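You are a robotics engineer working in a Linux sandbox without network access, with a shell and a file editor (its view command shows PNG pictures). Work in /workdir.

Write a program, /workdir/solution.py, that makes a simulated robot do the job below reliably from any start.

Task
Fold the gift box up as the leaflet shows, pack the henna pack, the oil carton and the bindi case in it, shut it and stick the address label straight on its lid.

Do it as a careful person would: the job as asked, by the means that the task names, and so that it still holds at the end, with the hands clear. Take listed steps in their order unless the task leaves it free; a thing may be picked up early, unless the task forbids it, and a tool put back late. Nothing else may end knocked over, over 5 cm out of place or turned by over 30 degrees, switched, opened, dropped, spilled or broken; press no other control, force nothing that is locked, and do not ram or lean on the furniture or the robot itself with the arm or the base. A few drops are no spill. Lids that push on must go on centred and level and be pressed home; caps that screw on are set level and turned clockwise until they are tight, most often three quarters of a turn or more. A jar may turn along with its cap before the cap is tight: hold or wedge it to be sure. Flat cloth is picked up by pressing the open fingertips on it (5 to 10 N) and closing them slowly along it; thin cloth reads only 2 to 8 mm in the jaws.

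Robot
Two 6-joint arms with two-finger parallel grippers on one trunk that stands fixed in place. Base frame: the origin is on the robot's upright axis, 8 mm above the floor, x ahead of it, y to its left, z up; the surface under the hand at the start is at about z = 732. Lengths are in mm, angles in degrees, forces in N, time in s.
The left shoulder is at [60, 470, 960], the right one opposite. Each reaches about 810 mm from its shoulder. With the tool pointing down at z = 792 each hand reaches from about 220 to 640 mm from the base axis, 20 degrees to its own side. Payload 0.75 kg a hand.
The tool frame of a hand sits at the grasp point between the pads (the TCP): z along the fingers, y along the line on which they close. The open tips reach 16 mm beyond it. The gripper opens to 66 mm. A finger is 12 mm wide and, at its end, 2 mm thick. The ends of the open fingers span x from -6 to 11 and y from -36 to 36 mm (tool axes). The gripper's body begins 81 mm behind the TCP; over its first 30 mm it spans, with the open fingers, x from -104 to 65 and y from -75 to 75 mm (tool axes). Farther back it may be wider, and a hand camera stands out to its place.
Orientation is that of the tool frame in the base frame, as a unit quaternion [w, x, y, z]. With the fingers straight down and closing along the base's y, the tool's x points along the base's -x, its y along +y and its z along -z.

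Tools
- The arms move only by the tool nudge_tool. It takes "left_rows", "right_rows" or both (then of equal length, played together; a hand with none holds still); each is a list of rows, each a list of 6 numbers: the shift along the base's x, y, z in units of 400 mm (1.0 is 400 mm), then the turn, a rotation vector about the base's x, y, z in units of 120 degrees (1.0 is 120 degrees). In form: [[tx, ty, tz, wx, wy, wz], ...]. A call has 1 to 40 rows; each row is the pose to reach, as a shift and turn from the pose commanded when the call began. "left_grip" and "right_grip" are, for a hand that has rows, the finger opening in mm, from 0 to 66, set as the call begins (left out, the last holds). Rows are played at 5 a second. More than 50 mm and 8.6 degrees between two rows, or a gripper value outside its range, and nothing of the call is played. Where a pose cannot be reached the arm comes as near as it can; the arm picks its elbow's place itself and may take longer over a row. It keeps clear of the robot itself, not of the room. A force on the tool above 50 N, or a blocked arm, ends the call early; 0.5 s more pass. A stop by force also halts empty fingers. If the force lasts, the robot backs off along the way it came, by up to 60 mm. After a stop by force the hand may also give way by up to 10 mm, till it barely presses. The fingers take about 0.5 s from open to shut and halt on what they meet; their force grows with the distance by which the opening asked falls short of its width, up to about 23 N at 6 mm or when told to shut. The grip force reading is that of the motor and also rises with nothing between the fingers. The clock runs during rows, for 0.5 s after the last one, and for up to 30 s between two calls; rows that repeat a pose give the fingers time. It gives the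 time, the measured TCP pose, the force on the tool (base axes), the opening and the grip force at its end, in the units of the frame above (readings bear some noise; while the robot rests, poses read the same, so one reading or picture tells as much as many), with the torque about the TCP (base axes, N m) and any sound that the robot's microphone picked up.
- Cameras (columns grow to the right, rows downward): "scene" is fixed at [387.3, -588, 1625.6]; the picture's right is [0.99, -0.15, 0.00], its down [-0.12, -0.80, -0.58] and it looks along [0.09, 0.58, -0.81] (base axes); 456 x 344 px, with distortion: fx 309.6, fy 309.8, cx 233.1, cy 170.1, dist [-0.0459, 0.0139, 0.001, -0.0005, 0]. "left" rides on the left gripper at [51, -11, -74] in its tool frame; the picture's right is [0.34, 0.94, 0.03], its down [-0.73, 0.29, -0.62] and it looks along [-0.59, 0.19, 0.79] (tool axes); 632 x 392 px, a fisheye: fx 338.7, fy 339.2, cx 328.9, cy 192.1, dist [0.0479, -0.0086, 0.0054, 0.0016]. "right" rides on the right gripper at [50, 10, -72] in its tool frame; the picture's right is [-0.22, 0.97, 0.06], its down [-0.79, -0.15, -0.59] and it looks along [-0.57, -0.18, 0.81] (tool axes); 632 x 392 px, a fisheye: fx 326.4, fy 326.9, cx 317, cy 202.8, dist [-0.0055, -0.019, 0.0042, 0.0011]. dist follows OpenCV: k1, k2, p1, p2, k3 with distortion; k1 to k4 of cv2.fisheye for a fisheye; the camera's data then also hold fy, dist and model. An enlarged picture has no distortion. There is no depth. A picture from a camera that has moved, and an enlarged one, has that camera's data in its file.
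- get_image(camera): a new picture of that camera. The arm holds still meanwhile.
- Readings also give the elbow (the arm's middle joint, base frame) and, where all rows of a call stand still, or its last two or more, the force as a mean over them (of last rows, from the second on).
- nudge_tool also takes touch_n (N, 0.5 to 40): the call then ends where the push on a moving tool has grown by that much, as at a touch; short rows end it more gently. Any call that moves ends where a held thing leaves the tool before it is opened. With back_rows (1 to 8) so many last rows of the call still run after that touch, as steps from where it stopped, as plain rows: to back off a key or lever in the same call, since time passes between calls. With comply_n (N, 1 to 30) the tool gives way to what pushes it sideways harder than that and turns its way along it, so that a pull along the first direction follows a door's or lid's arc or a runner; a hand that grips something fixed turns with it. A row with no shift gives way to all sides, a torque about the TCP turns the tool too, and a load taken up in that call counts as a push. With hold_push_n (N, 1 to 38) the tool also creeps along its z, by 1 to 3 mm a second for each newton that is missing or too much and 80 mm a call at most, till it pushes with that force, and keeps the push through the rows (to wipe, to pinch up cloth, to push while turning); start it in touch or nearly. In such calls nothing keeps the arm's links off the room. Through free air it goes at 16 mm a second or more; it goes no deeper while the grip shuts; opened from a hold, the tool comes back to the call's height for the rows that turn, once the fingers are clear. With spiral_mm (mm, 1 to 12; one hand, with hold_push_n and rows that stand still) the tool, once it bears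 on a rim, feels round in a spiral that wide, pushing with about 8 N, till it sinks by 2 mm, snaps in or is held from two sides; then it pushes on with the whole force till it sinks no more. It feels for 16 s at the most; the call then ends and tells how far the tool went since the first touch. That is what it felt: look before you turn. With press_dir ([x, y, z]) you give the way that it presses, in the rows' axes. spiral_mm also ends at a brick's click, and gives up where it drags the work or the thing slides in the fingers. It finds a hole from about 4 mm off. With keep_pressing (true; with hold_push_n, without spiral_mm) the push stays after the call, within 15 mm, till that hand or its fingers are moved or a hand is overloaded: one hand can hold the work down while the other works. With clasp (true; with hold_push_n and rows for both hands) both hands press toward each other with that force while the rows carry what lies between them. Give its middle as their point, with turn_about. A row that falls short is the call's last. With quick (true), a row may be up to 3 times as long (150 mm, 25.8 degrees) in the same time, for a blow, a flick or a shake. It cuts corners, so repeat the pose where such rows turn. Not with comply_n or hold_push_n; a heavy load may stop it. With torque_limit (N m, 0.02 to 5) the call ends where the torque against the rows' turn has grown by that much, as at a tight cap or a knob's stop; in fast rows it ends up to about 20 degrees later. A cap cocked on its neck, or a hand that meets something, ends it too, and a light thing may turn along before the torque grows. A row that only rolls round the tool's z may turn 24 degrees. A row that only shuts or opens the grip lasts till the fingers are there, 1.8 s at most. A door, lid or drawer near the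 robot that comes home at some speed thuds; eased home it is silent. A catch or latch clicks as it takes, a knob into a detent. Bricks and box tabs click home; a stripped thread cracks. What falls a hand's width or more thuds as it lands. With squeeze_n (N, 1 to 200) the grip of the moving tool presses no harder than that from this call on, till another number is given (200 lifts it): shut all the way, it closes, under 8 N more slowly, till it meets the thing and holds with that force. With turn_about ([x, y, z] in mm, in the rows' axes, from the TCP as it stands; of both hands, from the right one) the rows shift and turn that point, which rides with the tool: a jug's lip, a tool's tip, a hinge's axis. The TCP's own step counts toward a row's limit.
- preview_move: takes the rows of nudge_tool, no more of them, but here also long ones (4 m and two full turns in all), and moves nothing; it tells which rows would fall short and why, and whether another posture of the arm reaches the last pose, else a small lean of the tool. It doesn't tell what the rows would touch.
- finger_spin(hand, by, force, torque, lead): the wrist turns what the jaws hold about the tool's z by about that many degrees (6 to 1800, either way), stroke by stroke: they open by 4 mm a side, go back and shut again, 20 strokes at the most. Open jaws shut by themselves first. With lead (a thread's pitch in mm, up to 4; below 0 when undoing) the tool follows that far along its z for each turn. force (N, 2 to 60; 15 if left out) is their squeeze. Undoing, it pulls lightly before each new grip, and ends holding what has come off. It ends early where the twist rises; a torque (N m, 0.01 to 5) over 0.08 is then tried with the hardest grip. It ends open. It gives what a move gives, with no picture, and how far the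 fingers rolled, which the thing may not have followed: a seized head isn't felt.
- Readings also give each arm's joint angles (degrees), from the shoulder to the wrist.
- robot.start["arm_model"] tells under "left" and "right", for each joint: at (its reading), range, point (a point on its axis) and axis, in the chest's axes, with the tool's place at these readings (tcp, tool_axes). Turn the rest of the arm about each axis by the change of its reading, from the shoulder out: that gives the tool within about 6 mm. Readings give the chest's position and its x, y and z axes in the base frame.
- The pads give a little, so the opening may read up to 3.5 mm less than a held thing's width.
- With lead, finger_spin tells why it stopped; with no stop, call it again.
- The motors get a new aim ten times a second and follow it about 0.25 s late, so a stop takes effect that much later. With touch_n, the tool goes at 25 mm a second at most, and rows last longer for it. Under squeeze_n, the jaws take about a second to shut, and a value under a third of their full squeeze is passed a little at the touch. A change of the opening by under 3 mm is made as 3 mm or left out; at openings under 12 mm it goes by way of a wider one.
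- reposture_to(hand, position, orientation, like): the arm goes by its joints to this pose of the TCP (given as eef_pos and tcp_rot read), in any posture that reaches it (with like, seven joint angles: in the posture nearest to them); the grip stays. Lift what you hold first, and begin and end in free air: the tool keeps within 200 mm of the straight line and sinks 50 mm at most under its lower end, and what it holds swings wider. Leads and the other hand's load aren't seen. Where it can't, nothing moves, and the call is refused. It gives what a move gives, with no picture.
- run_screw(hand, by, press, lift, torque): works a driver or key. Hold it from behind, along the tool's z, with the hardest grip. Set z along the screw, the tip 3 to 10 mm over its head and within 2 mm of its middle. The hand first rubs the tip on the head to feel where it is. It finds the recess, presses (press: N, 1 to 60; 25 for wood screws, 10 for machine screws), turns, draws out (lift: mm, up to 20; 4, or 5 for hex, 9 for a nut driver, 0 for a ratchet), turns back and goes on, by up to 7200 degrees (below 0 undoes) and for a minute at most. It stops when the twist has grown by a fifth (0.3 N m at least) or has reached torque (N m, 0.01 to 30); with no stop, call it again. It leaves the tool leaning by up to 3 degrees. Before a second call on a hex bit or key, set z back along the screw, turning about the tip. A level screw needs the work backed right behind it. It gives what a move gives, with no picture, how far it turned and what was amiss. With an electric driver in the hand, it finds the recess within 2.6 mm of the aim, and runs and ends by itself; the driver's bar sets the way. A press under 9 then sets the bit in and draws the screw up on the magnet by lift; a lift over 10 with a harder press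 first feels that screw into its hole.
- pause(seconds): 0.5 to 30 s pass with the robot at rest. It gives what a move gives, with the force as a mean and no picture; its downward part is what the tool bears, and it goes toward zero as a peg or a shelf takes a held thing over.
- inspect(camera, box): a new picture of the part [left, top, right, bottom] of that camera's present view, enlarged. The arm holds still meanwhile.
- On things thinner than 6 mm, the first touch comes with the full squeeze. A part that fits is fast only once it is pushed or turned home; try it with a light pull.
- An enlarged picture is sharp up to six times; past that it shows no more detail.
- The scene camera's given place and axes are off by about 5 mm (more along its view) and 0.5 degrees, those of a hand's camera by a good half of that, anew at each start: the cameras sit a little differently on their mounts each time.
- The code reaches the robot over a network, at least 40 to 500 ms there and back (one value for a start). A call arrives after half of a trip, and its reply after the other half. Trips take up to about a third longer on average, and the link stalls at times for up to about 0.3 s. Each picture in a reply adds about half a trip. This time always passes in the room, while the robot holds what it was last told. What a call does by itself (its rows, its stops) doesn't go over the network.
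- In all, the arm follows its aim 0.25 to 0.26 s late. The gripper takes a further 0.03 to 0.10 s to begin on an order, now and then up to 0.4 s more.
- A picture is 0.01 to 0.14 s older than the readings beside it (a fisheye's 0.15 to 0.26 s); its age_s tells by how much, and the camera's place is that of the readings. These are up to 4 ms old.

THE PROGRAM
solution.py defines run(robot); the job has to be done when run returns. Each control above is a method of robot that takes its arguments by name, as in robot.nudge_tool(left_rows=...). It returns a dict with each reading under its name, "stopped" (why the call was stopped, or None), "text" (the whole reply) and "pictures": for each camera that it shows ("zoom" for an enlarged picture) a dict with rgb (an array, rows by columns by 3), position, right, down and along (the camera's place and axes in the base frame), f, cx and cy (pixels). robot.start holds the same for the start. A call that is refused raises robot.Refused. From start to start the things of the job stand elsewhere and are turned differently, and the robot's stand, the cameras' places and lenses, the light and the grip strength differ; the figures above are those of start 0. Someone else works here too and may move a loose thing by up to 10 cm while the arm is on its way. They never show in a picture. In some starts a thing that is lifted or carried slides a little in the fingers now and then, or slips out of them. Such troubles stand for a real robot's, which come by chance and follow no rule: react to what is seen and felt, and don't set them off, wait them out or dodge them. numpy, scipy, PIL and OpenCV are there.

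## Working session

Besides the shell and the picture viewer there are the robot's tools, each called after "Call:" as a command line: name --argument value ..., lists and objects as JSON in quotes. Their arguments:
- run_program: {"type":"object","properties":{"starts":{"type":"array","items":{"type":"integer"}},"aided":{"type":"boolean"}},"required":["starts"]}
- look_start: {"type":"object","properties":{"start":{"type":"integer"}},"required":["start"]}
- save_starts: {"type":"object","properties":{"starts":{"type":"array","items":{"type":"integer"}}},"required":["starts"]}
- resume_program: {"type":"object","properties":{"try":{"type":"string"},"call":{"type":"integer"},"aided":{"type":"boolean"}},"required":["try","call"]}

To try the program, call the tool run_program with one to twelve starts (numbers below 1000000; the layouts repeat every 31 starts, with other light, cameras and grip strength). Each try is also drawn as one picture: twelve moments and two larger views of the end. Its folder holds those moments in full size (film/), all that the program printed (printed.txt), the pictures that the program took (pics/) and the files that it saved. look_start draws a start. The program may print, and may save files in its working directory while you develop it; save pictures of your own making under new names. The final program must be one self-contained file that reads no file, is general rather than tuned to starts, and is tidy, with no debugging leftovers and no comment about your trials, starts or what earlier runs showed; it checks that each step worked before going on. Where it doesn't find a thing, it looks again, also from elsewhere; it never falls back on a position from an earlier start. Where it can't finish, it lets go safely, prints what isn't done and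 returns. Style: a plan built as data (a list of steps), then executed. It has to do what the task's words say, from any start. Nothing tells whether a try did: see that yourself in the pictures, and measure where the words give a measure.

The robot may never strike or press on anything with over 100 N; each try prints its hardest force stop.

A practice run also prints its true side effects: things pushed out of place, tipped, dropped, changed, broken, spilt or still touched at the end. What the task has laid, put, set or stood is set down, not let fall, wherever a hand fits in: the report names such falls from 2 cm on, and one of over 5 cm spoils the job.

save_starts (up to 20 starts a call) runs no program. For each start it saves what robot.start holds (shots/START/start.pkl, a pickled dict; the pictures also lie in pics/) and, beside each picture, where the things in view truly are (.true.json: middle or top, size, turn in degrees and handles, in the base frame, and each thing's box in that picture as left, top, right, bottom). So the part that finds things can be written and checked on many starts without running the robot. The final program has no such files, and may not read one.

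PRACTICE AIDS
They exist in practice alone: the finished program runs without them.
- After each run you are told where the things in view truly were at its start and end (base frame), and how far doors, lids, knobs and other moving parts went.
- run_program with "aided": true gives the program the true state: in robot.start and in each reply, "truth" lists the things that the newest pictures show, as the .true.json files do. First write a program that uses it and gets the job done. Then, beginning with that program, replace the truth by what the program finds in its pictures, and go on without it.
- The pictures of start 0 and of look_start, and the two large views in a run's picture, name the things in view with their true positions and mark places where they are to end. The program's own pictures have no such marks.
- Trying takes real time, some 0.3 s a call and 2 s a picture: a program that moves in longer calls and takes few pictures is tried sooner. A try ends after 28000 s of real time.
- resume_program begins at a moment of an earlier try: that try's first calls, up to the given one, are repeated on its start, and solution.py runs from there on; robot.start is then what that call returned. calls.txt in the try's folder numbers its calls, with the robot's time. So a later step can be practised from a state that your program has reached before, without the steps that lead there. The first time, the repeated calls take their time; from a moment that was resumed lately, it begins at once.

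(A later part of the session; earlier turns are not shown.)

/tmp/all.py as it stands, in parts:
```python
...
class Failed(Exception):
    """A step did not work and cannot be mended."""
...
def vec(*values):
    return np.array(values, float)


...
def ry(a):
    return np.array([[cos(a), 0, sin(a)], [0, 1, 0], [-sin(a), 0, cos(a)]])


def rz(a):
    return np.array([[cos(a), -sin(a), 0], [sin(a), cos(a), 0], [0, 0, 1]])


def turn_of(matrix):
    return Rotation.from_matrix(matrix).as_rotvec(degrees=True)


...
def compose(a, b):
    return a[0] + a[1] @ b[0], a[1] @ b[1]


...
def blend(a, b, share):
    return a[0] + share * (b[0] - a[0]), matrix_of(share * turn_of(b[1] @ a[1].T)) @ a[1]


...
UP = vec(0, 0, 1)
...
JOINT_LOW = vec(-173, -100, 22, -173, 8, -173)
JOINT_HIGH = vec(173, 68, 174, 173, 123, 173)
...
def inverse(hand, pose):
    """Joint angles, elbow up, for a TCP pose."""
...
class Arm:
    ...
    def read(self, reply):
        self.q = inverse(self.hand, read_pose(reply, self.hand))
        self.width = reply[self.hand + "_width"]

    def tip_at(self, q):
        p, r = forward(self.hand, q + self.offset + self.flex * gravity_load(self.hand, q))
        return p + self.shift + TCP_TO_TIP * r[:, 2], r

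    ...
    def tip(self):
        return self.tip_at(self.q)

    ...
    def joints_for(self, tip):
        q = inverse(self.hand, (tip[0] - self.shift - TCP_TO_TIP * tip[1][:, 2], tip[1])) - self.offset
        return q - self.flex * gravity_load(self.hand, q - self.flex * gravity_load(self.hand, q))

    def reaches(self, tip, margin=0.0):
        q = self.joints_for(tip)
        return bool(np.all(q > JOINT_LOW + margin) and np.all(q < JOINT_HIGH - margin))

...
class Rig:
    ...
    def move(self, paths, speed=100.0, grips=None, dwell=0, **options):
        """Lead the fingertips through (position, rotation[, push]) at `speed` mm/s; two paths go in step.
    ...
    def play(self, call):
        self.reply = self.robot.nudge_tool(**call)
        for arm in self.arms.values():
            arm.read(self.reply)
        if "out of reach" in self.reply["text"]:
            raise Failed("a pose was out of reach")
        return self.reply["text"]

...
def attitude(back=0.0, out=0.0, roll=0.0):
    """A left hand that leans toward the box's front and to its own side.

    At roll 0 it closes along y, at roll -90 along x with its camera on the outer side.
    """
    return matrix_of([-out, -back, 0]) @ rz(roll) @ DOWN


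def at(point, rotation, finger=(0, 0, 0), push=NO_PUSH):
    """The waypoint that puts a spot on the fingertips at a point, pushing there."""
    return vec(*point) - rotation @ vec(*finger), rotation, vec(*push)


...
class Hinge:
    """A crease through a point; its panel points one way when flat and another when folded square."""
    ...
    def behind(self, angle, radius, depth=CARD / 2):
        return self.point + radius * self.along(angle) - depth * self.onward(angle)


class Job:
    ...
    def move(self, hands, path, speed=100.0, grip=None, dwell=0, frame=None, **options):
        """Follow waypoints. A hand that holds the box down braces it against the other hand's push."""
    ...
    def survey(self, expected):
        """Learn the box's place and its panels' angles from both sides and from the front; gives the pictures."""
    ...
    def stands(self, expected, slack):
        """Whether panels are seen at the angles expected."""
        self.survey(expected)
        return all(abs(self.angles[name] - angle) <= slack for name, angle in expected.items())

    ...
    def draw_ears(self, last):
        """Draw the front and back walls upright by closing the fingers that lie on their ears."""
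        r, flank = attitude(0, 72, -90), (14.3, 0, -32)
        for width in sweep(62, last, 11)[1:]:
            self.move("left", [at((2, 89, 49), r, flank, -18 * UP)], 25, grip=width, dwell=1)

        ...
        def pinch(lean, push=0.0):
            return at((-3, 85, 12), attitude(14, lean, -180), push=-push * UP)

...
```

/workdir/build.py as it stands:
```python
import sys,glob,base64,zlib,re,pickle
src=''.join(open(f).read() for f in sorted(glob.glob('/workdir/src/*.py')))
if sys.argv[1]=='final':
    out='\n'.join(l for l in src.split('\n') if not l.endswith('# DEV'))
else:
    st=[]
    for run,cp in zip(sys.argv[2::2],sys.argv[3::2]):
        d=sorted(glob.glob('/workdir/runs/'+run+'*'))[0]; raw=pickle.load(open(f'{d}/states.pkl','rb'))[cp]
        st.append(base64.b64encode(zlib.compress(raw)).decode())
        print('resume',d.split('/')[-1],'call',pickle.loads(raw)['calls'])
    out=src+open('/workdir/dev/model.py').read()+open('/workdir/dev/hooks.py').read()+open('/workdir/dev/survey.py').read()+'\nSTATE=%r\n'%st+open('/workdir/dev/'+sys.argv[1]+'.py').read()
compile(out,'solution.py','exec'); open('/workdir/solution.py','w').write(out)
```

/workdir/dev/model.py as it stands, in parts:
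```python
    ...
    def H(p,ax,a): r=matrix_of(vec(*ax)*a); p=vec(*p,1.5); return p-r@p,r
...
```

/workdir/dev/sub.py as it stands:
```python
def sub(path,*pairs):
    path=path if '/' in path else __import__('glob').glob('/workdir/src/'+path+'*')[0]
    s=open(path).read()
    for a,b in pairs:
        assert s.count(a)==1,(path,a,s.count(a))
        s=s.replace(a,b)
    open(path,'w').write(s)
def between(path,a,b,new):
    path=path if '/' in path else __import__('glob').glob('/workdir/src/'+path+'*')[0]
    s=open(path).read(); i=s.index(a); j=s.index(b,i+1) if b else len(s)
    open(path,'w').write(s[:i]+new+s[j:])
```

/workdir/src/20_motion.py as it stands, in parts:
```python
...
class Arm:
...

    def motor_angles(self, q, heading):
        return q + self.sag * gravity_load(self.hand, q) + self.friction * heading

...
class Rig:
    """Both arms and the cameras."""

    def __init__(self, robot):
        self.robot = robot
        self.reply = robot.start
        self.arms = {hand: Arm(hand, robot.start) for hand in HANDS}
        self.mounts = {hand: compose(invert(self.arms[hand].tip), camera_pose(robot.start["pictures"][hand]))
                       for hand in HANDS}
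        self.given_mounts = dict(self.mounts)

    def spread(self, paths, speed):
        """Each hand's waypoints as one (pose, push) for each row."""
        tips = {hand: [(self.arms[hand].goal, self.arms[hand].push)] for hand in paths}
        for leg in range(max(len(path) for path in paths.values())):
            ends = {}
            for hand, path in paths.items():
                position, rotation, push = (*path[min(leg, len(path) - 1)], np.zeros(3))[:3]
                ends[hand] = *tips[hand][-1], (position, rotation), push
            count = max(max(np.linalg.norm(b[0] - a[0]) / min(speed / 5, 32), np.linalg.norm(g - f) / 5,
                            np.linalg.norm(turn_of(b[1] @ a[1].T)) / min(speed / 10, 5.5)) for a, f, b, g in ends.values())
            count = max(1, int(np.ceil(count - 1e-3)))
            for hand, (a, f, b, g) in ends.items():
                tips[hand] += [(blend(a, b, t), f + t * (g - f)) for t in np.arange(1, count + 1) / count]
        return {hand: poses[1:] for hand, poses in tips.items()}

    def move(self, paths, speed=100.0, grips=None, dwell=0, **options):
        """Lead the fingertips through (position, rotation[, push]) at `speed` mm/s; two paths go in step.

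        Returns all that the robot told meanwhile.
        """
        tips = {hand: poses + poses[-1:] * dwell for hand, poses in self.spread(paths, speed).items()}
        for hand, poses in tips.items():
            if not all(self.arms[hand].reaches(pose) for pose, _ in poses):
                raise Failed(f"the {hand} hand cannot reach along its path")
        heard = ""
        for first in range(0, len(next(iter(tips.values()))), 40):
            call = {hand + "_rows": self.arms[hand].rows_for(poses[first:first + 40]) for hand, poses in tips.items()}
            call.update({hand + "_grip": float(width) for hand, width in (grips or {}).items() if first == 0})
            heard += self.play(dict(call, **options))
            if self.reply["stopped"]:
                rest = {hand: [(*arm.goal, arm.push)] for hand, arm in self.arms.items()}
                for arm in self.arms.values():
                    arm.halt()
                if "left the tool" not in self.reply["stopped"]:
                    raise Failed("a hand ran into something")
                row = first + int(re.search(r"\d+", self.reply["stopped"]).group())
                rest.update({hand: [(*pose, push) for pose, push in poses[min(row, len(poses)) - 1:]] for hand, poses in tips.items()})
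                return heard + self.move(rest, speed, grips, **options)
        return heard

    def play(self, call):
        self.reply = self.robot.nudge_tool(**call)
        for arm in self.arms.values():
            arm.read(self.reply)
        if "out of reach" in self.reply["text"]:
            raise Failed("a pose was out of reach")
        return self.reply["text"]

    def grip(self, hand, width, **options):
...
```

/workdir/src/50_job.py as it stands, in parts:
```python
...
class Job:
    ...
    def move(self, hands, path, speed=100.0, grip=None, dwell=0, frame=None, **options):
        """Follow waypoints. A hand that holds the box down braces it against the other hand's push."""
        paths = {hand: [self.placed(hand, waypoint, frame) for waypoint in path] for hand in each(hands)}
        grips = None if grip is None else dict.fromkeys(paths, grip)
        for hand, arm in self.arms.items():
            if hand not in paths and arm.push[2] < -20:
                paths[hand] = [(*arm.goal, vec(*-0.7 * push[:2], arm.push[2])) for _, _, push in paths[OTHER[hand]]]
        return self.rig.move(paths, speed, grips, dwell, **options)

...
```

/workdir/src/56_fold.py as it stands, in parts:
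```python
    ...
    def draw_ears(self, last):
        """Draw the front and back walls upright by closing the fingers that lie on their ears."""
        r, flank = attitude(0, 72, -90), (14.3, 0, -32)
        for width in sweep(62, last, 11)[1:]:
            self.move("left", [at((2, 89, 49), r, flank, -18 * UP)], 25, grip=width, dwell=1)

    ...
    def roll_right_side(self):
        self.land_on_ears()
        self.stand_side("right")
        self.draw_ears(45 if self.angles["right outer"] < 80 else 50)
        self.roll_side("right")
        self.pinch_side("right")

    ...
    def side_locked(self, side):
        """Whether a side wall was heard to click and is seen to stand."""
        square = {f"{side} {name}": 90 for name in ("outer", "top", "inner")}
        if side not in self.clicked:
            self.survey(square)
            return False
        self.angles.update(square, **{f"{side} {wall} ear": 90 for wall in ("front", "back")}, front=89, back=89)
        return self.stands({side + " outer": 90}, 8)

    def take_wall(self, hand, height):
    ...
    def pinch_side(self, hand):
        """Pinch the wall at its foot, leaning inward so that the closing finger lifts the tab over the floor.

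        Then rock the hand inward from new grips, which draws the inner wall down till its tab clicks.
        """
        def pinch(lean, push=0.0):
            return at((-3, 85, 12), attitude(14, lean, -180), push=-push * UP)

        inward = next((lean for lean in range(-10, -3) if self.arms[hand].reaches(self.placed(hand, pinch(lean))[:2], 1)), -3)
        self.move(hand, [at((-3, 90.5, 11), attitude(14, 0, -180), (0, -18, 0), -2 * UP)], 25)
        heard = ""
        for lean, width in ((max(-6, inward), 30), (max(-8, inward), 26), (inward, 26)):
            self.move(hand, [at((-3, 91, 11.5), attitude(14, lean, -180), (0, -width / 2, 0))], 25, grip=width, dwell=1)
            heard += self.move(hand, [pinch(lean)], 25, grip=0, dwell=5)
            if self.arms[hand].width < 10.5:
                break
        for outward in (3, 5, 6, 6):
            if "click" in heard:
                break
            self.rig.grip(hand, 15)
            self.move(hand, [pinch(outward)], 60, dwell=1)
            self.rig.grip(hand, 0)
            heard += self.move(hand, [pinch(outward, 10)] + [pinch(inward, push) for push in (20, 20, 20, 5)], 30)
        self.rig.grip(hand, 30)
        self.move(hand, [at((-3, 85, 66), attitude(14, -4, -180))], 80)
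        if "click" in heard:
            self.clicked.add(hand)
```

```bash
cd /workdir && cat dev/lib.py | head -30; cat > /tmp/t1.py <<'E'
exec(open('/workdir/dev/lib.py').read())
box=(vec(357,-72,746),rz(6))
for z in (72,55,35):
  for ang in (82,):
    h=Hinge((-51.6,42,1.5),(-1,0,0)); p=h.behind(ang,z,0); r=ry(ang-90)@attitude(0,38,-90)
    P=compose(box,(p,r)); print(z,inverse('left',(P[0]-16*P[1][:,2],P[1])).round(1))
E
python3 /tmp/t1.py; cat dev/hooks.py
```

```text
import glob,pickle,sys,json
_s=''.join(open(_f).read() for _f in sorted(glob.glob('/workdir/src/*.py'))); open('/tmp/all.py','w').write(_s); exec(compile(_s,'/tmp/all.py','exec'))
np.set_printoptions(suppress=True,precision=2,linewidth=220)
def log(*a): print(*a)
def views(run):
    out=[]
    for d in pickle.load(open(sorted(glob.glob('/workdir/runs/'+run+'*'))[0]+'/views.pkl','rb')):
        v=View(dict(d['lens'],rgb=cv2.imdecode(d['png'],1)),d['pose']); v.d=d; out.append(v); [v.hide(apply(d['tips'][h],f)) for h in HANDS for f in finger_shapes(d['widths'][h])] if 'widths' in d else 0
    return out
def save(name,im): cv2.imwrite('/workdir/pics/'+name+'.png',np.ascontiguousarray(im[...,::-1]) if im.ndim==3 else im)
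def scatter(sets,w=330,h=260,title=''):
    im=np.full((h,w,3),255,np.uint8); al=np.vstack([np.c_[x,y] for x,y in sets]); lo,hi=al.min(0),al.max(0); hi=hi+1e-6
    f=lambda p:(int(15+(p[0]-lo[0])/(hi[0]-lo[0])*(w-30)),int(h-15-(p[1]-lo[1])/(hi[1]-lo[1])*(h-30)))
    cv2.line(im,f((lo[0],0)),f((hi[0],0)),(200,200,200)); cv2.line(im,f((0,lo[1])),f((0,hi[1])),(200,200,200))
    for (x,y),c in zip(sets,[(255,0,0),(0,0,255),(0,160,0),(200,120,0)]):
        for p in zip(x,y): cv2.circle(im,f(p),2,c,-1)
    cv2.putText(im,'%s x %.1f..%.1f y %.1f..%.1f'%(title,lo[0],hi[0],lo[1],hi[1]),(3,12),0,.4,(0,0,0)); return im
exec(open('/workdir/dev/survey.py').read())
def overlay(v,box,A,col=(0,255,0),im=None,k=1):
    im=cv2.resize(v.rgb,None,fx=k,fy=k,interpolation=cv2.INTER_CUBIC) if im is None else im
    for n,p in panel_poses(A).items():
        for z in (0,3):
            pts=apply(compose(box,p),edge_points(PANELS[n][3],3,2,0)[0]+z*UP); c=apply(invert(v.pose),pts); u=v.pixels(c)[c[:,2]>5]
            for x,y in (u+.5)*k-.5:
                if 0<=x<im.shape[1]-1 and 0<=y<im.shape[0]-1: im[int(round(y)),int(round(x))]=col
    return im
def start_truth(n):
    T={}
    for f in glob.glob(f'/workdir/shots/{n}/pics/*.true.json'):
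        d=json.load(open(f))
72 [ 62.8  30.1 102.3  36.5  11.7 -57.5]
55 [ 62.5  32.4 102.3  44.8  10.1 -66.2]
35 [ 62.1  35.2 102.   57.4   8.7 -79.2]

# ======== DEV HOOKS
import pickle, base64, zlib, traceback, time
np.set_printoptions(suppress=True, precision=2, linewidth=220)
class Dev:
    states={}; calls=0; rec=[]; truth={}; views=[]; rig=None; job=None; npic=0; t0=time.process_time(); quiet=False; fresh=set()
def log(*a):
    with open('log.txt','a') as f: print(*a,file=f)
class Spy:
    def __init__(s,robot): s.r=robot; s.start=robot.start; s.Refused=robot.Refused; s.note(robot.start)
    def note(s,o):
        Dev.fresh={t['name'] for t in o.get('truth') or []}
        for t in o.get('truth') or []: Dev.truth[t['name']]=t
    def __getattr__(s,n):
        def f(**kw):
            o=getattr(s.r,n)(**kw); Dev.calls+=1; s.note(o)
            return o
        return f
SHORT={'front wall':'F','back wall':'B','lid':'lid','tuck flap':'flap'}
for _h in HANDS:
    for _k,_v in {'front ear':'fe','back ear':'be','outer wall':'o','wall top':'t','inner wall':'i','lid wing':'w'}.items(): SHORT[_h+' '+_k]=_h[0].upper()+_v
def tstate():
    T=Dev.truth
    if 'gift box' not in T: return ''
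    b=T['gift box']
    return 'box%s y%.0f t%s '%([int(v) for v in b['centre']],b['yaw']+90,b.get('tilt'))+' '.join('%s=%.0f%s'%(v,T['gift box '+k]['now'],'' if 'gift box '+k in Dev.fresh else '?') for k,v in SHORT.items() if 'gift box '+k in T and abs(T['gift box '+k]['now'])>=1)
def tchange():
    s=tstate().replace(', ',',').replace('?','').split(); old=getattr(Dev,'last',[]); Dev.last=s
    return ' '.join(x for x in s if x not in old)
_play=Rig.play
def play(self,call):
    try: return _play(self,call)
    finally:
        o=self.reply; s='#%d'%Dev.calls
        Dev.rec.append(dict(call=Dev.calls,o={k:v for k,v in o.items() if k!='pictures'},arms={h:dict(q=a.q,aim=a.aim,cmd=a.command,heading=a.heading,sag=a.sag,friction=a.friction,tip=a.tip,goal=a.goal) for h,a in self.arms.items()},hands=[h for h in HANDS if h+'_rows' in call],box=getattr(Dev.job,'box',None)))
        Dev.states[str(Dev.calls)]=freeze()
        box=getattr(Dev.job,'box',None)
        for h in HANDS:
            if h+'_rows' in call:
                a=self.arms[h]; fr=invert(box) if box is not None else (np.zeros(3),np.eye(3))
                g=apply(fr,a.goal[0]); s+=' %s %s e%s F%s w%.0f'%(h[0].upper(),g.round(0),(apply(fr,a.tip[0])-g).round(1),(fr[1]@o[h+'_contact_force']).round(0),a.width)
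        _L,_R=self.arms['left'],self.arms['right']; _g=hand_gap(_L.tip,_L.width,_R.tip,_R.width)
        if _g[0]<8: s+=' GAP %.0f %s'%_g
        notes=[l for l in o['text'].split('\n') if not l.startswith(('clock','left_','right_','chest','left joints','right joints'))]
        import re
        if not Dev.quiet or notes: log(re.sub(r' +',' ',s).replace('. ',' ').replace('.]',']').replace('[ ','['),'|',tchange(),[n[:70] for n in notes] or '')
Rig.play=play
_look=Rig.look
def look(self,c,*a,**k):
    v=_look(self,c,*a,**k)
    Dev.views.append(dict(cam=c,call=Dev.calls,lens=v.lens,png=cv2.imencode('.png',v.rgb)[1],pose=v.pose,truth=dict(Dev.truth),fresh=set(Dev.fresh),tips={h:self.arms[h].tip for h in HANDS},widths={h:self.arms[h].width for h in HANDS},box=getattr(Dev.job,'box',None),angles=dict(getattr(Dev.job,'angles',{}))))
    return v
Rig.look=look
def snap(name,centre=(40,0,30),w=170,cams=('scene',)):
    rig=Dev.rig
    for cam in cams:
        if cam=='scene':
            v=View(Dev.scene,camera_pose(Dev.scene)); c=apply(Dev.job.box,centre); u=v.project(c); r=w*v.lens['f']/np.linalg.norm(c-v.pose[0])
            bx=np.clip(np.r_[u-[r,.75*r],u+[r,.75*r]],0,[455,343,455,343])
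            rgb=rig.robot.inspect(camera='scene',box=[int(x) for x in bx])['pictures']['zoom']['rgb']
        else: rgb=rig.look(cam).rgb[::-1,::-1]
        Dev.npic+=1; cv2.imwrite('s%02d_%s_%s.png'%(Dev.npic,name,cam[0]),np.asarray(rgb,np.uint8)[...,::-1])
    log('  snap',Dev.npic,name,tstate())
def freeze():
    rig=Dev.rig
    return pickle.dumps(dict(rig={k:({a:b for a,b in v.items() if a not in('pictures','truth')} if k=='reply' else v) for k,v in rig.__dict__.items() if k not in('arms','robot')},arms={h:a.__dict__ for h,a in rig.arms.items()},job={k:({n:(b.name,b.pose,b.size) for n,b in v.items()} if k=='things' else v) for k,v in Dev.job.__dict__.items() if k not in('rig','arms','views')},calls=Dev.calls,truth=Dev.truth,scene=Dev.scene))
def checkpoint(name):
    Dev.states[name]=freeze()
    log('== checkpoint',name,'call',Dev.calls,'t %.0f cpu %.0f'%(Dev.rig.reply['clock'],time.process_time()-Dev.t0),tstate())
def run(robot):
    spy=Spy(robot)
    if STATE:
        st=min((pickle.loads(zlib.decompress(base64.b64decode(x))) for x in STATE),key=lambda st:sum(np.linalg.norm(vec(*st['rig']['reply'][h+'_eef_pos'])-robot.start[h+'_eef_pos']) for h in HANDS))
        rig=Rig.__new__(Rig); rig.__dict__.update(st['rig']); rig.robot=spy; rig.arms={}
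        for h in HANDS: rig.arms[h]=Arm.__new__(Arm); rig.arms[h].__dict__.update(st['arms'][h])
        job=Job(rig); job.__dict__.update(st['job']); job.things={n:Block(*b) for n,b in job.things.items()}; Dev.calls=st['calls']; Dev.truth=dict(st['truth'],**Dev.truth); Dev.scene=st['scene']
    else:
        rig=Rig(spy); job=Job(rig); Dev.scene=dict(robot.start['pictures']['scene'],rgb=np.zeros((1,1,3)))
    Dev.rig,Dev.job=rig,job
    try: experiment(job)
    except Exception: log(traceback.format_exc()); print(traceback.format_exc()[-50:])
    pickle.dump(Dev.views,open('views.pkl','wb'))
    pickle.dump(Dev.states,open('states.pkl','wb'))
    pickle.dump(Dev.rec,open('rec.pkl','wb'))
    log('END',tstate())
def draw(*a,**k): pass

def relocate(job):
    job.box,job.angles=true_box(Dev.truth,Dev.fresh,job.box[0][2]); log('  relocate',job.box[0],'%.1f'%yaw_of(job.box))
```

```bash
cd /workdir && cat > /tmp/p.py <<'E'
exec(open('/workdir/dev/sub.py').read())
sub('20',
('''    def motor_angles(self''','''    def within_reach(self, tip):
        """A pose itself or, if it lies just past a joint's limit, its place at the nearest attitude that the arm can take."""
        def misfit(q):
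            position, rotation = self.tip_at(q)
            return np.r_[10 * (position - tip[0]), turn_of(rotation @ tip[1].T)]

        if self.reaches(tip):
            return tip
        limits = JOINT_LOW + 0.1, JOINT_HIGH - 0.1
        fit = least_squares(misfit, np.clip(self.joints_for(tip), *limits), bounds=limits, max_nfev=30)
        if np.linalg.norm(fit.fun) > 6:
            raise Failed(f"the {self.hand} hand cannot reach along its path")
        return self.tip_at(fit.x)

    def motor_angles(self'''),
('''    """Both arms and the cameras."""

''','''    """Both arms, the cameras and the microphone."""

    heard_click = False

'''),
('''[(blend(a, b, t), f + t * (g - f)) for t in np.arange(1, count + 1) / count]''','''[(self.arms[hand].within_reach(blend(a, b, t)), f + t * (g - f)) for t in np.arange(1, count + 1) / count]'''),
('''two paths go in step.

        Returns all that the robot told meanwhile.
        """''','''two paths go in step."""'''),
('''        for hand, poses in tips.items():
            if not all(self.arms[hand].reaches(pose) for pose, _ in poses):
                raise Failed(f"the {hand} hand cannot reach along its path")
        heard = ""
''',''),
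('            heard += self.play(dict','            self.play(dict'),
('''                return heard + self.move(rest, speed, grips, **options)
        return heard
''','''                return self.move(rest, speed, grips, **options)
'''),
('''        if "out of reach" in self.reply["text"]:
            raise Failed("a pose was out of reach")
        return self.reply["text"]
''','''        self.heard_click |= "click" in self.reply["text"]
        if "out of reach" in self.reply["text"]:
            raise Failed("a pose was out of reach")
'''))
sub('50',('        return self.rig.move(paths, speed, grips, dwell, **options)','        self.rig.move(paths, speed, grips, dwell, **options)'))
sub('56',
('''        if side not in self.clicked:
            self.survey(square)
            return False
        self.angles.update(square, **{f"{side} {wall} ear": 90 for wall in ("front", "back")}, front=89, back=89)
        return self.stands({side + " outer": 90}, 8)
''','''        clicked, self.rig.heard_click = self.rig.heard_click, False
        if clicked:
            self.angles.update(square, **{f"{side} {wall} ear": 90 for wall in ("front", "back")}, front=89, back=89)
        if clicked and self.stands({side + " outer": 90}, 8):
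            self.clicked.add(side)
        else:
            self.survey(square)
        return side in self.clicked
'''),
('''        heard = ""
''',''),
('heard += self.move(hand, [pinch(lean)]','self.move(hand, [pinch(lean)]'),
('''            if "click" in heard:
                break''','''            if self.rig.heard_click:
                break'''),
('heard += self.move(hand, [pinch(outward, 10)]','self.move(hand, [pinch(outward, 10)]'),
('''        if "click" in heard:
            self.clicked.add(hand)
''',''))
E
python3 /tmp/p.py; grep -n heard src/* dev/dryfull.py; ./V 081_start6 12 12 170 | head -16;  ./V 081_start9 12 12 170 | head -14; ./V 081_start1 12 12 170 | head -14
```

```text
src/20_motion.py:134:    heard_click = False
src/20_motion.py:180:        self.heard_click |= "click" in self.reply["text"]
src/56_fold.py:179:        """Whether a side wall was heard to click and is seen to stand."""
src/56_fold.py:181:        clicked, self.rig.heard_click = self.rig.heard_click, False
src/56_fold.py:249:            if self.rig.heard_click:
#### 12 roll in the right side wall
#242 L [-0 58 69] e[-2.3 1 -0.7] F[-3 1 3] w40 |  
#243 L [2 56 67] e[-0.5 0.9 -1.2] F[-4 3 3] w62 |  
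#244 L [2 55 55] e[1 0.1 4.6] F[-1 1 25] w61 | F=82 B=76 Lfe=99 Lbe=92 
#245 R [-3 -195 61] e[-1.2 -0.7 -0.8] F[1 1 1] w0 | box[367,-19,736] 
#246 R [-3 -125 97] e[-0.2 -1.4 -2.8] F[-2 -5 1] w0 | Ro=71 Rt=2 Ri=2 
#247 R [-2 -122 94] e[0.3 -1.1 -1.8] F[-2 -5 2] w52 | Ro=84 Rt=4 Ri=3 
#248 L [2 54 53] e[0.7 -0.8 5.1] F[-6 5 25] w53 | B=81 Lfe=102 Lbe=96 
#249 L [2 54 53] e[0.3 -0.9 3.5] F[-3 3 23] w43 | F=92 B=87 Lfe=103 Lbe=97 
#250 R [-2 -76 34] e[-0.2 0.1 0.6] F[1 1 5] w53 | box[368,-19,736] Ro=90 Rt=68 Ri=53 
#251 R [-3 -70 35] e[-0.2 -2.1 -1.3] F[-2 -5 3] w42 | Lbe=98 Ro=89 Rt=72 
#252 R [-3 -73 26] e[-0.4 0.3 0.3] F[-1 -3 4] w36 | Ro=88 Rt=77 Ri=63 
#253 R [-3 -73 11] e[-0.7 0.5 0.2] F[-3 -5 3] w36 | Ri=74 
#254 R [-3 -76 10] e[-0.8 -0.3 -0.6] F[-3 -6 2] w29 | Rfe=91 Rbe=90 Ri=83 
#255 R [-3 -85 12] e[0.2 0.7 -1.5] F[3 7 -4] w9 | B=88 Lfe=104 Lo=1 Rfe=90 Ro=90 Rt=68 Ri=112 
#256 R [-3 -85 12] e[0.4 1.1 -1.3] F[-1 -1 -1] w15 | box[368,-20,736] Rt=67 Ri=109 
#### 12 roll in the right side wall
#243 L [-0 58 69] e[-1.1 0.5 0.3] F[-3 3 2] w40 | Rbe=90 
#244 L [2 56 67] e[-0.5 0.2 0 ] F[-4 2 2] w62 |  
#245 L [2 55 55] e[-1.6 -0.1 5.4] F[-1 2 24] w61 | F=81 B=79 Lbe=91 
#246 R [-3 -195 61] e[-1.2 0 -1 ] F[1 1 1] w0 | Lbe=92 
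#247 R [-3 -125 97] e[-0.7 -0.1 -0.6] F[-3 -5 -0] w0 | Ro=72 Rt=2 Ri=2 
#248 R [-2 -122 94] e[-0.5 0.5 -0.3] F[-3 -5 2] w52 | Ro=86 Rt=4 Ri=3 
#249 L [2 54 53] e[-1.2 0.1 5.9] F[-7 5 27] w53 | F=86 Lfe=98 Lbe=93 
#250 L [2 54 53] e[-1.2 0.1 4.9] F[-4 3 24] w43 | F=92 B=88 Lbe=92 
#251 R [-2 -76 34] e[-0.3 1.8 0.8] F[2 2 3] w52 | Ro=90 Rt=68 Ri=49 
#252 R [-3 -70 35] e[0.5 -2.1 -1.2] F[-2 -6 2] w42 | Lbe=93 Ro=85 Rt=78 Ri=47 
#253 R [-3 -73 26] e[0.5 0 -0.1] F[-1 -3 4] w36 | Lfe=99 Ro=90 Rt=87 Ri=50 
#254 R [-3 -72 11] e[-0 -0.2 0.1] F[-3 -6 4] w36 | Rt=98 
#255 R [-3 -76 10] e[-0.1 0.1 0.9] F[-3 -7 2] w30 | Lfe=100 Lbe=94 Lo=1 Rfe=94 Rt=97 Ri=59 
#### 12 roll in the right side wall
#262 L [-0 58 69] e[-0.1 0.6 0.3] F[-4 3 3] w40 |  
#263 L [2 56 67] e[0.8 -0.2 -0.1] F[-5 2 3] w62 |  
#264 L [2 55 55] e[1.5 0.2 5.8] F[-0 2 24] w61 | F=79 B=76 Lfe=98 Lbe=92 
#265 R [-3 -195 61] e[-1 -1.3 -1.9] F[1 1 2] w0 | B=77 
#266 R [-3 -125 97] e[1.2 -2.8 -1.5] F[-2 -4 1] w0 | Ro=70 Rt=2 Ri=2 
#267 R [-2 -122 94] e[0.8 -2.4 -1.3] F[-2 -4 1] w52 | Ro=84 Rt=4 Ri=3 
#268 L [2 54 53] e[3.1 -0.4 6.4] F[-6 4 25] w52 | B=80 Lfe=101 Lbe=96 
#269 L [2 54 53] e[2.4 -0.8 5 ] F[-3 2 22] w44 | F=90 B=86 
#270 R [-2 -76 34] e[0.6 0.2 0.3] F[1 2 5] w52 | Ro=89 Rt=97 Ri=22 
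#271 R [-3 -70 35] e[0.9 -2.1 -2 ] F[-2 -5 4] w42 | Rfe=90 Rbe=90 Ro=88 Ri=28 
#272 R [-3 -73 26] e[1.3 0.3 0.2] F[-1 -4 5] w34 | Rt=98 Ri=42 
#273 R [-3 -73 11] e[-0.3 -0.3 -0.8] F[-3 -4 5] w37 | Ro=89 Ri=54 
#274 R [-3 -76 10] e[-0.8 1.4 -0 ] F[-1 -4 1] w30 | Rfe=89 Ri=60 
```

```bash
cd /workdir && cat dev/roll.py; cat > dev/roll2.py <<'E'
import glob,pickle,numpy as np
rows=[]
for d in sorted(glob.glob('runs/0[4-9]*')):
    try: R=pickle.load(open(d+'/rec.pkl','rb'))
    except Exception: continue
    S={};H=[]
    for r in R:
        for t in r['o'].get('truth') or []:
            if 'now' in t: S[t['name'].replace('gift box ','')]=t['now']
        H.append((dict(S),r))
    for i in range(3,len(H)):
        a,b=H[i-1][0],H[i][0]
        if a.get('right wall top',99)<15 and b.get('right wall top',0)>40:
            rows.append((a['front wall'],a['back wall'],b['right wall top'],b['right inner wall'],H[i-3][0]['front wall'],H[i-3][0]['back wall'],H[i-1][1]['o']['left_width'],d[5:]));break
for r in sorted(rows): print('F %.0f B %.0f -> top %.0f in %.0f | F0 %.0f B0 %.0f w %.0f %s'%r)
E
python3 dev/roll2.py
```

```text
import sys
exec(open('/workdir/dev/lib.py').read())
import re
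for d in sorted(glob.glob('runs/'+sys.argv[1]+'*'),key=lambda s:int(s.split('start')[-1])):
    cp={m[0]:int(m[1]) for m in re.findall(r'checkpoint (s\d+) call (\d+)',open(d+'/log.txt').read())}
    R=pickle.load(open(d+'/rec.pkl','rb'))
    for s,side in ((12,'right'),(15,'left')):
        if 's%d'%s not in cp: continue
        a,b=cp['s%d'%s],cp.get('s%d'%(s+1),cp['s%d'%s]+26); T={}; out=[]
        for r in R:
            T.update({t['name']:t for t in r['o'].get('truth') or []})
            if a<r['call']<=min(b,a+26) and side in r['hands']:
                t,i=(T['gift box %s %s'%(side,k)]['now'] for k in ('wall top','inner wall'))
                if t>20: out.append('%.0f/%.0f%s%s'%(t,i,'(%.0f)'%r['o'][side+'_width'] if r['o'][side+'_width']<13.5 else '','!' if 'click' in r['o']['text'] else ''))
                if 'click' in r['o']['text']: break
        print(d[-7:],side[0],'%.0fN'%max(r['o'][side+'_gripper_force'] for r in R),' '.join(out))
F 80 B 89 -> top 66 in 56 | F0 80 B0 77 w 40 079_start2
F 81 B 87 -> top 98 in 17 | F0 81 B0 78 w 44 081_start2
F 90 B 86 -> top 97 in 22 | F0 79 B0 77 w 44 081_start1
F 90 B 87 -> top 99 in 15 | F0 81 B0 77 w 44 081_start17
F 91 B 76 -> top 98 in 16 | F0 81 B0 76 w 43 081_start0
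F 91 B 87 -> top 98 in 18 | F0 81 B0 78 w 44 081_start13
F 91 B 89 -> top 99 in 14 | F0 79 B0 77 w 40 079_start17
F 92 B 90 -> top 76 in 46 | F0 81 B0 78 w 40 072_start4
F 92 B 88 -> top 68 in 49 | F0 81 B0 79 w 43 081_start9
F 92 B 87 -> top 68 in 53 | F0 82 B0 76 w 43 081_start6
F 92 B 90 -> top 67 in 53 | F0 82 B0 77 w 40 079_start9
F 92 B 82 -> top 75 in 43 | F0 82 B0 82 w 44 081_start16
F 92 B 91 -> top 75 in 49 | F0 81 B0 79 w 40 069_start4
F 93 B 91 -> top 75 in 45 | F0 82 B0 78 w 40 079_start16
F 93 B 78 -> top 64 in 53 | F0 82 B0 78 w 41 079_start0
F 93 B 90 -> top 67 in 51 | F0 81 B0 77 w 40 079_start6
F 93 B 91 -> top 68 in 51 | F0 82 B0 78 w 41 079_start13
```

```bash
cd /workdir && cat > /tmp/p.py <<'E'
exec(open('/workdir/dev/sub.py').read())
sub('56',('self.draw_ears(45 if self.angles["right outer"] < 80 else 50)','self.draw_ears(48)'),
('[at((2, 89, 49), r, flank, -18 * UP)], 25, grip=width','[at((1.5, 89, 49), r, flank, -18 * UP)], 25, grip=width'))
E
python3 /tmp/p.py; cat dev/dryfull.py | head -60; 
```

```text
import sys; ARGS=sys.argv[1:]; sys.argv=['x']
exec(open('/workdir/dev/dry.py').read())
refine_box=lambda v,b,a,f:(b,a); agreement=lambda *a:np.ones(3)
import traceback,os
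def track_box(v,b,a,r): return b,a
def agreement(*a): return np.ones(9)
def search_block(v,name,*a): return TB[name]
def match_block(v,name,*a): return TB[name]
def fit_block(v,g,*a): return g,np.ones(len(v))
Job.holds=lambda s,g:(setattr(s.arms['left'],'width',g.size[1]-1) or True)
Job.packed=lambda s,n:bool(list(itertools.islice(s.look_round('left',s.box[0],270),2)))
_ls=Job.label_sits; Job.label_sits=lambda s:_ls(s) or True
if os.environ.get("HOOK"): Job.hooked=lambda *a:True
def one(n):
    global TB
    import io,contextlib; buf=io.StringIO()
    with contextlib.redirect_stdout(buf):
        T=start_truth(n); b=T['gift box']; job=dry_job(*b['centre'][:2],b['yaw']+90,b['centre'][2]-1.5); job.first_place=job.box
        if glob.glob('/workdir/runs/055_start%d'%n): T=pickle.load(open('/workdir/runs/055_start%d/views.pkl'%n,'rb'))[-1]['truth']
        TB={g:true_block(g,T) for g in GOODS+(BOARD,LABEL) if g in T}
        if len(TB)<5: return '%d incomplete'%n
        if abs(wrap(yaw_of(TB[LABEL].pose)))>90: TB[LABEL].pose=TB[LABEL].pose[0],TB[LABEL].pose[1]@rz(180)
        P=[]
        for i,s in enumerate(make_plan(job)):
            if i==0: continue
            try: s.action(); s.check()
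            except Exception: print(i,traceback.format_exc()[-600:]); break
            if 'room' in s.title: P.append('%s %.0f'%(job.box[0][:2].round(),yaw_of(job.box)))
    return '== %d %s\n'%(n,P)+'\n'.join(dict.fromkeys(buf.getvalue().split('\n')))
from multiprocessing import Pool
print(''.join(Pool(2).map(one,eval(ARGS[0]))))
```

```bash
cd /workdir && grep -n "click\|def play\|\.play" dev/dry.py
```

```text
47:    return 'click'
48:Arm.rows_for=_rows; Rig.play=_play; _reaches=Arm.reaches
```

```bash
cd /workdir && sed -n 44,62p dev/dry.py
```

```text
        L,R=self.arms['left'],self.arms['right']; note('hands',(*hand_gap(L.tip,L.width,R.tip,R.width),i))
    bad={k:v for k,v in res.items() if v[0]<dict(joint=2,plate=3,table=12,hands=8,wide=-2400,card=2,jump=-25)[k]}
    if bad and VERBOSE: print(' ',who,hs[0][0].upper(),'; '.join('%s %.0f %s'%(k,v[0],' '.join(map(str,v[1:]))) for k,v in bad.items()))
    return 'click'
Arm.rows_for=_rows; Rig.play=_play; _reaches=Arm.reaches
_move=Rig.move
def _m(self,*a,**k):
    Arm.reaches=lambda s,t,m=0:True
    try: return _move(self,*a,**k)
    finally: Arm.reaches=_reaches
Rig.move=_m
def render(hands,A,title='',eyes=((-1,0.0,0.25),(0,1,0.1),(-0.01,0,1)),size=330,scale=0.62):
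    tris=[]
    for k,p in panel_polys(A).items():
        for i in range(1,len(p)-1): tris.append((p[[0,i,i+1]],(255,150,190)))
    for (t,w),c in zip(hands,((120,160,255),(130,220,130))):
        for v,_,_,sim in hand_model(w).values():
            for s in sim: tris.append((apply(t,v[s]),c))
    ims=[]
```

```bash
cd /workdir && sed -i "47s/.*/    self.heard_click=True/" dev/dry.py && ./D "[3,5]" 20 && python3 build.py full
```

```text
(no output)
```

```bash
cd /workdir && ./D "[2,4]" 20
```

```text
== 2 ['[369. -50.] -8', '[375. -60.] 0', '[375.   0.] 0', '[375.   0.] 0']
== 4 ['[381. -90.] -8', '[ 363. -100.] 4', '[375.   0.] 0', '[375.   0.] 0']
```

Call:
run_program --starts '[0,3,5,6,7,8,10,11,15,16]' --aided true

```text
start 0: the program ran to its end; ended at 1278 s after 613 calls; force stops 0; side effects: none; picture: runs/082_start0/film.png
truly, at the start (base frame, mm): gift box middle [367.0, 45.0, 734.0], turned -72.0 degrees; henna pack middle [540.0, 341.0, 749.0], turned 67.0 degrees; gift box inside top [371.0, 46.0, 735.0], turned -72.0 degrees; oil carton middle [470.0, 352.0, 752.0], turned 85.0 degrees; bindi case middle [412.0, 369.0, 748.0], turned 121.0 degrees; address label middle [425.0, -357.0, 808.0], turned -62.0 degrees; gift box right front ear middle [326.0, -80.0, 734.0], turned to -0.0 degrees (shut 90.0, open 0.0); gift box right outer wall middle [402.0, -65.0, 734.0], turned to -0.0 degrees (shut 90.0, open 0.0); gift box right wall top middle [411.0, -93.0, 734.0], turned to -0.0 degrees (shut 90.0, open 0.0); gift box right inner wall middle [419.0, -121.0, 734.0], turned to -0.0 degrees (shut 90.0, open 0.0); gift box front wall middle [293.0, 22.0, 734.0], turned to 0.0 degrees (shut 90.0, open 0.0);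 gift box right back ear middle [472.0, -34.0, 734.0], turned to 0.0 degrees (shut 90.0, open 0.0); gift box back wall middle [441.0, 69.0, 734.0], turned to -0.0 degrees (shut 90.0, open 0.0); gift box left inner wall middle [314.0, 211.0, 734.0], turned to -0.0 degrees (shut 90.0, open 0.0); gift box right lid wing middle [544.0, 0.0, 734.0], turned to 0.0 degrees (shut 90.0, open 0.0); gift box left wall top middle [323.0, 183.0, 734.0], turned to -0.0 degrees (shut 90.0, open 0.0)
truly, at the end (base frame, mm): address label middle [425.0, -357.0, 808.0], turned -62.0 degrees; gift box left wall top middle [379.0, 86.0, 787.0], turned to 94.9 degrees (shut 90.0, open 0.0); gift box right wall top middle [381.0, -84.0, 787.0], turned to 89.4 degrees (shut 90.0, open 0.0); gift box left outer wall middle [378.0, 89.0, 761.0], turned to 89.5 degrees (shut 90.0, open 0.0); gift box right outer wall middle [382.0, -88.0, 761.0], turned to 89.5 degrees (shut 90.0, open 0.0); gift box left front ear middle [349.0, 85.0, 759.0], turned to 89.4 degrees (shut 90.0, open 0.0); gift box left lid wing middle [379.0, 78.0, 766.0], turned to 88.8 degrees (shut 90.0, open 0.0); gift box left inner wall middle [379.0, 82.0, 761.0], turned to 84.3 degrees (shut 90.0, open 0.0); gift box right lid wing middle [382.0, -77.0, 765.0], turned to 88.8 degrees (shut 90.0, open 0.0); gift box right inner wall middle [381.0, -81.0, 761.0], turned to 89.8 degrees (shut 90.0, open 0.0); gift box lid middle [381.0, 1.0, 785.0], turned to 91.5 degrees (shut 90.0, open 0.0); label feeder middle [464.0, -336.0, 770.0], turned -62.0 degrees; gift box front wall middle [328.0, 0.0, 760.0], turned to 89.3 degrees (shut 90.0, open 0.0); gift box back wall middle [431.0, 2.0, 761.0], turned to 91.1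 degrees (shut 90.0, open 0.0); gift board middle [478.0, 366.0, 736.0], turned -102.0 degrees
truly, parts that move: gift box right front ear turns from 90 (shut) to 0 (open) degrees: -0 at the start, -4.8 to 158.9 on the way, 89.4 at the end; gift box right outer wall turns from 90 (shut) to 0 (open) degrees: -0 at the start, -0 to 91.4 on the way, 89.5 at the end; gift box right wall top turns from 90 (shut) to 0 (open) degrees: -0 at the start, -0.5 to 98.3 on the way, 89.4 at the end; gift box right inner wall turns from 90 (shut) to 0 (open) degrees: -0 at the start, -0 to 110.5 on the way, 89.8 at the end; gift box front wall turns from 90 (shut) to 0 (open) degrees: 0 at the start, 0 to 137 on the way, 89.3 at the end; gift box right back ear turns from 90 (shut) to 0 (open) degrees: 0 at the start, -5.8 to 150.7 on the way, 89.4 at the end; gift box back wall turns from 90 (shut) to 0 (open) degrees: -0 at the start, -0 to 110.6 on the way, 91.1 at the end; gift box left inner wall turns from 90 (shut) to 0 (open) degrees: -0 at the start, -0 to 110.3 on the way, 84.3 at the end
FAILED 24 its check failed

start 3: the program ran to its end; ended at 943 s after 410 calls; force stops 0; side effects: bk cones is still touched; picture: runs/082_start3/film.png
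truly, at the start (base frame, mm): gift box middle [294.0, -52.0, 746.0], turned -97.0 degrees; henna pack middle [625.0, 145.0, 761.0], turned -146.0 degrees; gift box inside top [298.0, -52.0, 748.0], turned -97.0 degrees; oil carton middle [584.0, 219.0, 764.0], turned 1.0 degrees; bindi case middle [530.0, 274.0, 760.0], turned -108.0 degrees; address label middle [296.0, -378.0, 820.0], turned -118.0 degrees; gift box right back ear middle [358.0, -167.0, 746.0], turned to 0.0 degrees (shut 90.0, open 0.0); gift box right outer wall middle [281.0, -166.0, 746.0], turned to -0.0 degrees (shut 90.0, open 0.0); gift box right wall top middle [277.0, -196.0, 746.0], turned to -0.0 degrees (shut 90.0, open 0.0); gift box right inner wall middle [274.0, -225.0, 746.0], turned to -0.0 degrees (shut 90.0, open 0.0); gift box back wall middle [372.0, -61.0, 746.0], turned to -0.0 degrees (shut 90.0, open 0.0); gift box left inner wall middle [314.0, 121.0, 746.0], turned to -0.0 degrees (shut 90.0, open 0.0); gift box right front ear middle [206.0, -150.0, 746.0], turned to -0.0 degrees (shut 90.0, open 0.0); gift box right lid wing middle [437.0, -166.0, 746.0], turned to 0.0 degrees (shut 90.0, open 0.0); gift box left wall top middle [311.0, 92.0, 746.0], turned to -0.0 degrees (shut 90.0, open 0.0); gift box front wall middle [217.0, -43.0, 746.0], turned to 0.0 degrees (shut 90.0, open 0.0)
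truly, at the end (base frame, mm): gift box middle [382.0, -2.0, 746.0], turned -89.0 degrees; henna pack middle [348.0, 186.0, 850.0], turned -88.0 degrees; gift box inside top [386.0, -2.0, 748.0], turned -89.0 degrees; oil carton middle [586.0, 217.0, 764.0], turned 1.0 degrees; bindi case middle [532.0, 272.0, 760.0], turned -108.0 degrees; address label middle [296.0, -378.0, 820.0], turned -118.0 degrees; gift box left wall top middle [381.0, 83.0, 799.0], turned to 86.6 degrees (shut 90.0, open 0.0); gift box left lid wing middle [438.0, 94.0, 850.0], turned to -11.4 degrees (shut 90.0, open 0.0); gift box left outer wall middle [381.0, 87.0, 773.0], turned to 89.5 degrees (shut 90.0, open 0.0); gift box left inner wall middle [381.0, 80.0, 774.0], turned to 92.6 degrees (shut 90.0, open 0.0); gift box left back ear middle [410.0, 84.0, 772.0], turned to 89.4 degrees (shut 90.0, open 0.0); label feeder middle [335.0, -399.0, 782.0], turned -118.0 degrees; gift box right lid wing middle [436.0, -97.0, 850.0], turned to 0.0 degrees (shut 90.0, open 0.0); gift box lid middle [435.0, -1.0, 849.0], turned to -0.6 degrees (shut 90.0, open 0.0); gift box front wall middle [330.0, -2.0, 772.0], turned to 89.5 degrees (shut 90.0, open 0.0); gift box tuck flap middle [437.0, -1.0, 922.0], turned to 0.0 degrees (shut 90.0, open 0.0)
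truly, parts that move: gift box right back ear turns from 90 (shut) to 0 (open) degrees: 0 at the start, -1 to 154.7 on the way, 89.4 at the end; gift box right outer wall turns from 90 (shut) to 0 (open) degrees: -0 at the start, -0.2 to 90.9 on the way, 89.5 at the end; gift box right wall top turns from 90 (shut) to 0 (open) degrees: -0 at the start, -0 to 98.5 on the way, 84.8 at the end; gift box right inner wall turns from 90 (shut) to 0 (open) degrees: -0 at the start, -0 to 111.1 on the way, 94.4 at the end; gift box back wall turns from 90 (shut) to 0 (open) degrees: -0 at the start, -0 to 110.3 on the way, 89.1 at the end; gift box left inner wall turns from 90 (shut) to 0 (open) degrees: -0 at the start, -0 to 105.5 on the way, 92.6 at the end; gift box right front ear turns from 90 (shut) to 0 (open) degrees: -0 at the start, -5.3 to 154 on the way, 89.4 at the end; gift box right lid wing turns from 90 (shut) to 0 (open) degrees: 0 at the start, 0 to 0 on the way, 0 at the end
192 but size of corresponding boolean axis is 190

start 5: the program ran to its end; ended at 1012 s after 496 calls; force stops 0; side effects: bk bindis is still touched; picture: runs/082_start5/film.png
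truly, at the start (base frame, mm): gift box middle [305.0, -57.0, 740.0], turned -98.0 degrees; henna pack middle [422.0, 180.0, 755.0], turned -22.0 degrees; gift box inside top [309.0, -58.0, 741.0], turned -98.0 degrees; oil carton middle [404.0, 274.0, 757.0], turned 109.0 degrees; bindi case middle [434.0, 352.0, 754.0], turned 36.0 degrees; address label middle [322.0, -452.0, 813.0], turned -86.0 degrees; gift box right back ear middle [366.0, -174.0, 740.0], turned to 0.0 degrees (shut 90.0, open 0.0); gift box right outer wall middle [289.0, -171.0, 740.0], turned to -0.0 degrees (shut 90.0, open 0.0); gift box back wall middle [383.0, -68.0, 740.0], turned to -0.0 degrees (shut 90.0, open 0.0); gift box right wall top middle [285.0, -200.0, 740.0], turned to -0.0 degrees (shut 90.0, open 0.0); gift box right inner wall middle [280.0, -229.0, 740.0], turned to -0.0 degrees (shut 90.0, open 0.0); gift box right front ear middle [214.0, -152.0, 740.0], turned to -0.0 degrees (shut 90.0, open 0.0); gift box right lid wing middle [445.0, -174.0, 740.0], turned to 0.0 degrees (shut 90.0, open 0.0); gift box front wall middle [228.0, -46.0, 740.0], turned to 0.0 degrees (shut 90.0, open 0.0); gift box lid middle [458.0, -79.0, 740.0], turned to -0.0 degrees (shut 90.0, open 0.0); gift box left inner wall middle [330.0, 115.0, 740.0], turned to -0.0 degrees (shut 90.0, open 0.0)
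truly, at the end (base frame, mm): gift box middle [382.0, -1.0, 740.0], turned -87.0 degrees; henna pack middle [416.0, 5.0, 750.0], turned 93.0 degrees; gift box inside top [386.0, -1.0, 741.0], turned -87.0 degrees; oil carton middle [381.0, -36.0, 752.0], turned 93.0 degrees; bindi case middle [344.0, 183.0, 845.0], turned 2.0 degrees; address label middle [322.0, -452.0, 813.0], turned -86.0 degrees; gift box left wall top middle [378.0, 84.0, 793.0], turned to 83.9 degrees (shut 90.0, open 0.0); gift box left lid wing middle [432.0, 97.0, 843.0], turned to -8.5 degrees (shut 90.0, open 0.0); gift box left front ear middle [348.0, 83.0, 765.0], turned to 89.4 degrees (shut 90.0, open 0.0); gift box left outer wall middle [377.0, 87.0, 766.0], turned to 89.5 degrees (shut 90.0, open 0.0); gift box left inner wall middle [378.0, 80.0, 768.0], turned to 95.3 degrees (shut 90.0, open 0.0); gift board middle [418.0, 267.0, 742.0], turned 170.0 degrees; gift box right lid wing middle [438.0, -95.0, 843.0], turned to -0.2 degrees (shut 90.0, open 0.0); gift box lid middle [434.0, 1.0, 843.0], turned to 1.1 degrees (shut 90.0, open 0.0); gift box front wall middle [330.0, -4.0, 766.0], turned to 89.4 degrees (shut 90.0, open 0.0); gift box tuck flap middle [433.0, 1.0, 915.0], turned to -0.1 degrees (shut 90.0, open 0.0)
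truly, parts that move: gift box right back ear turns from 90 (shut) to 0 (open) degrees: 0 at the start, -1 to 151.1 on the way, 89.4 at the end; gift box right outer wall turns from 90 (shut) to 0 (open) degrees: -0 at the start, -0 to 91.4 on the way, 89.5 at the end; gift box back wall turns from 90 (shut) to 0 (open) degrees: -0 at the start, -0 to 109.3 on the way, 89.1 at the end; gift box right wall top turns from 90 (shut) to 0 (open) degrees: -0 at the start, -0 to 99.3 on the way, 88.5 at the end; gift box right inner wall turns from 90 (shut) to 0 (open) degrees: -0 at the start, -0 to 111.2 on the way, 90.7 at the end; gift box right front ear turns from 90 (shut) to 0 (open) degrees: -0 at the start, -4.9 to 157.5 on the way, 89.4 at the end; gift box right lid wing turns from 90 (shut) to 0 (open) degrees: 0 at the start, -0.2 to 0 on the way, -0.2 at the end; gift box front wall turns from 90 (shut) to 0 (open) degrees: 0 at the start, 0 to 137 on the way, 89.4 at the end
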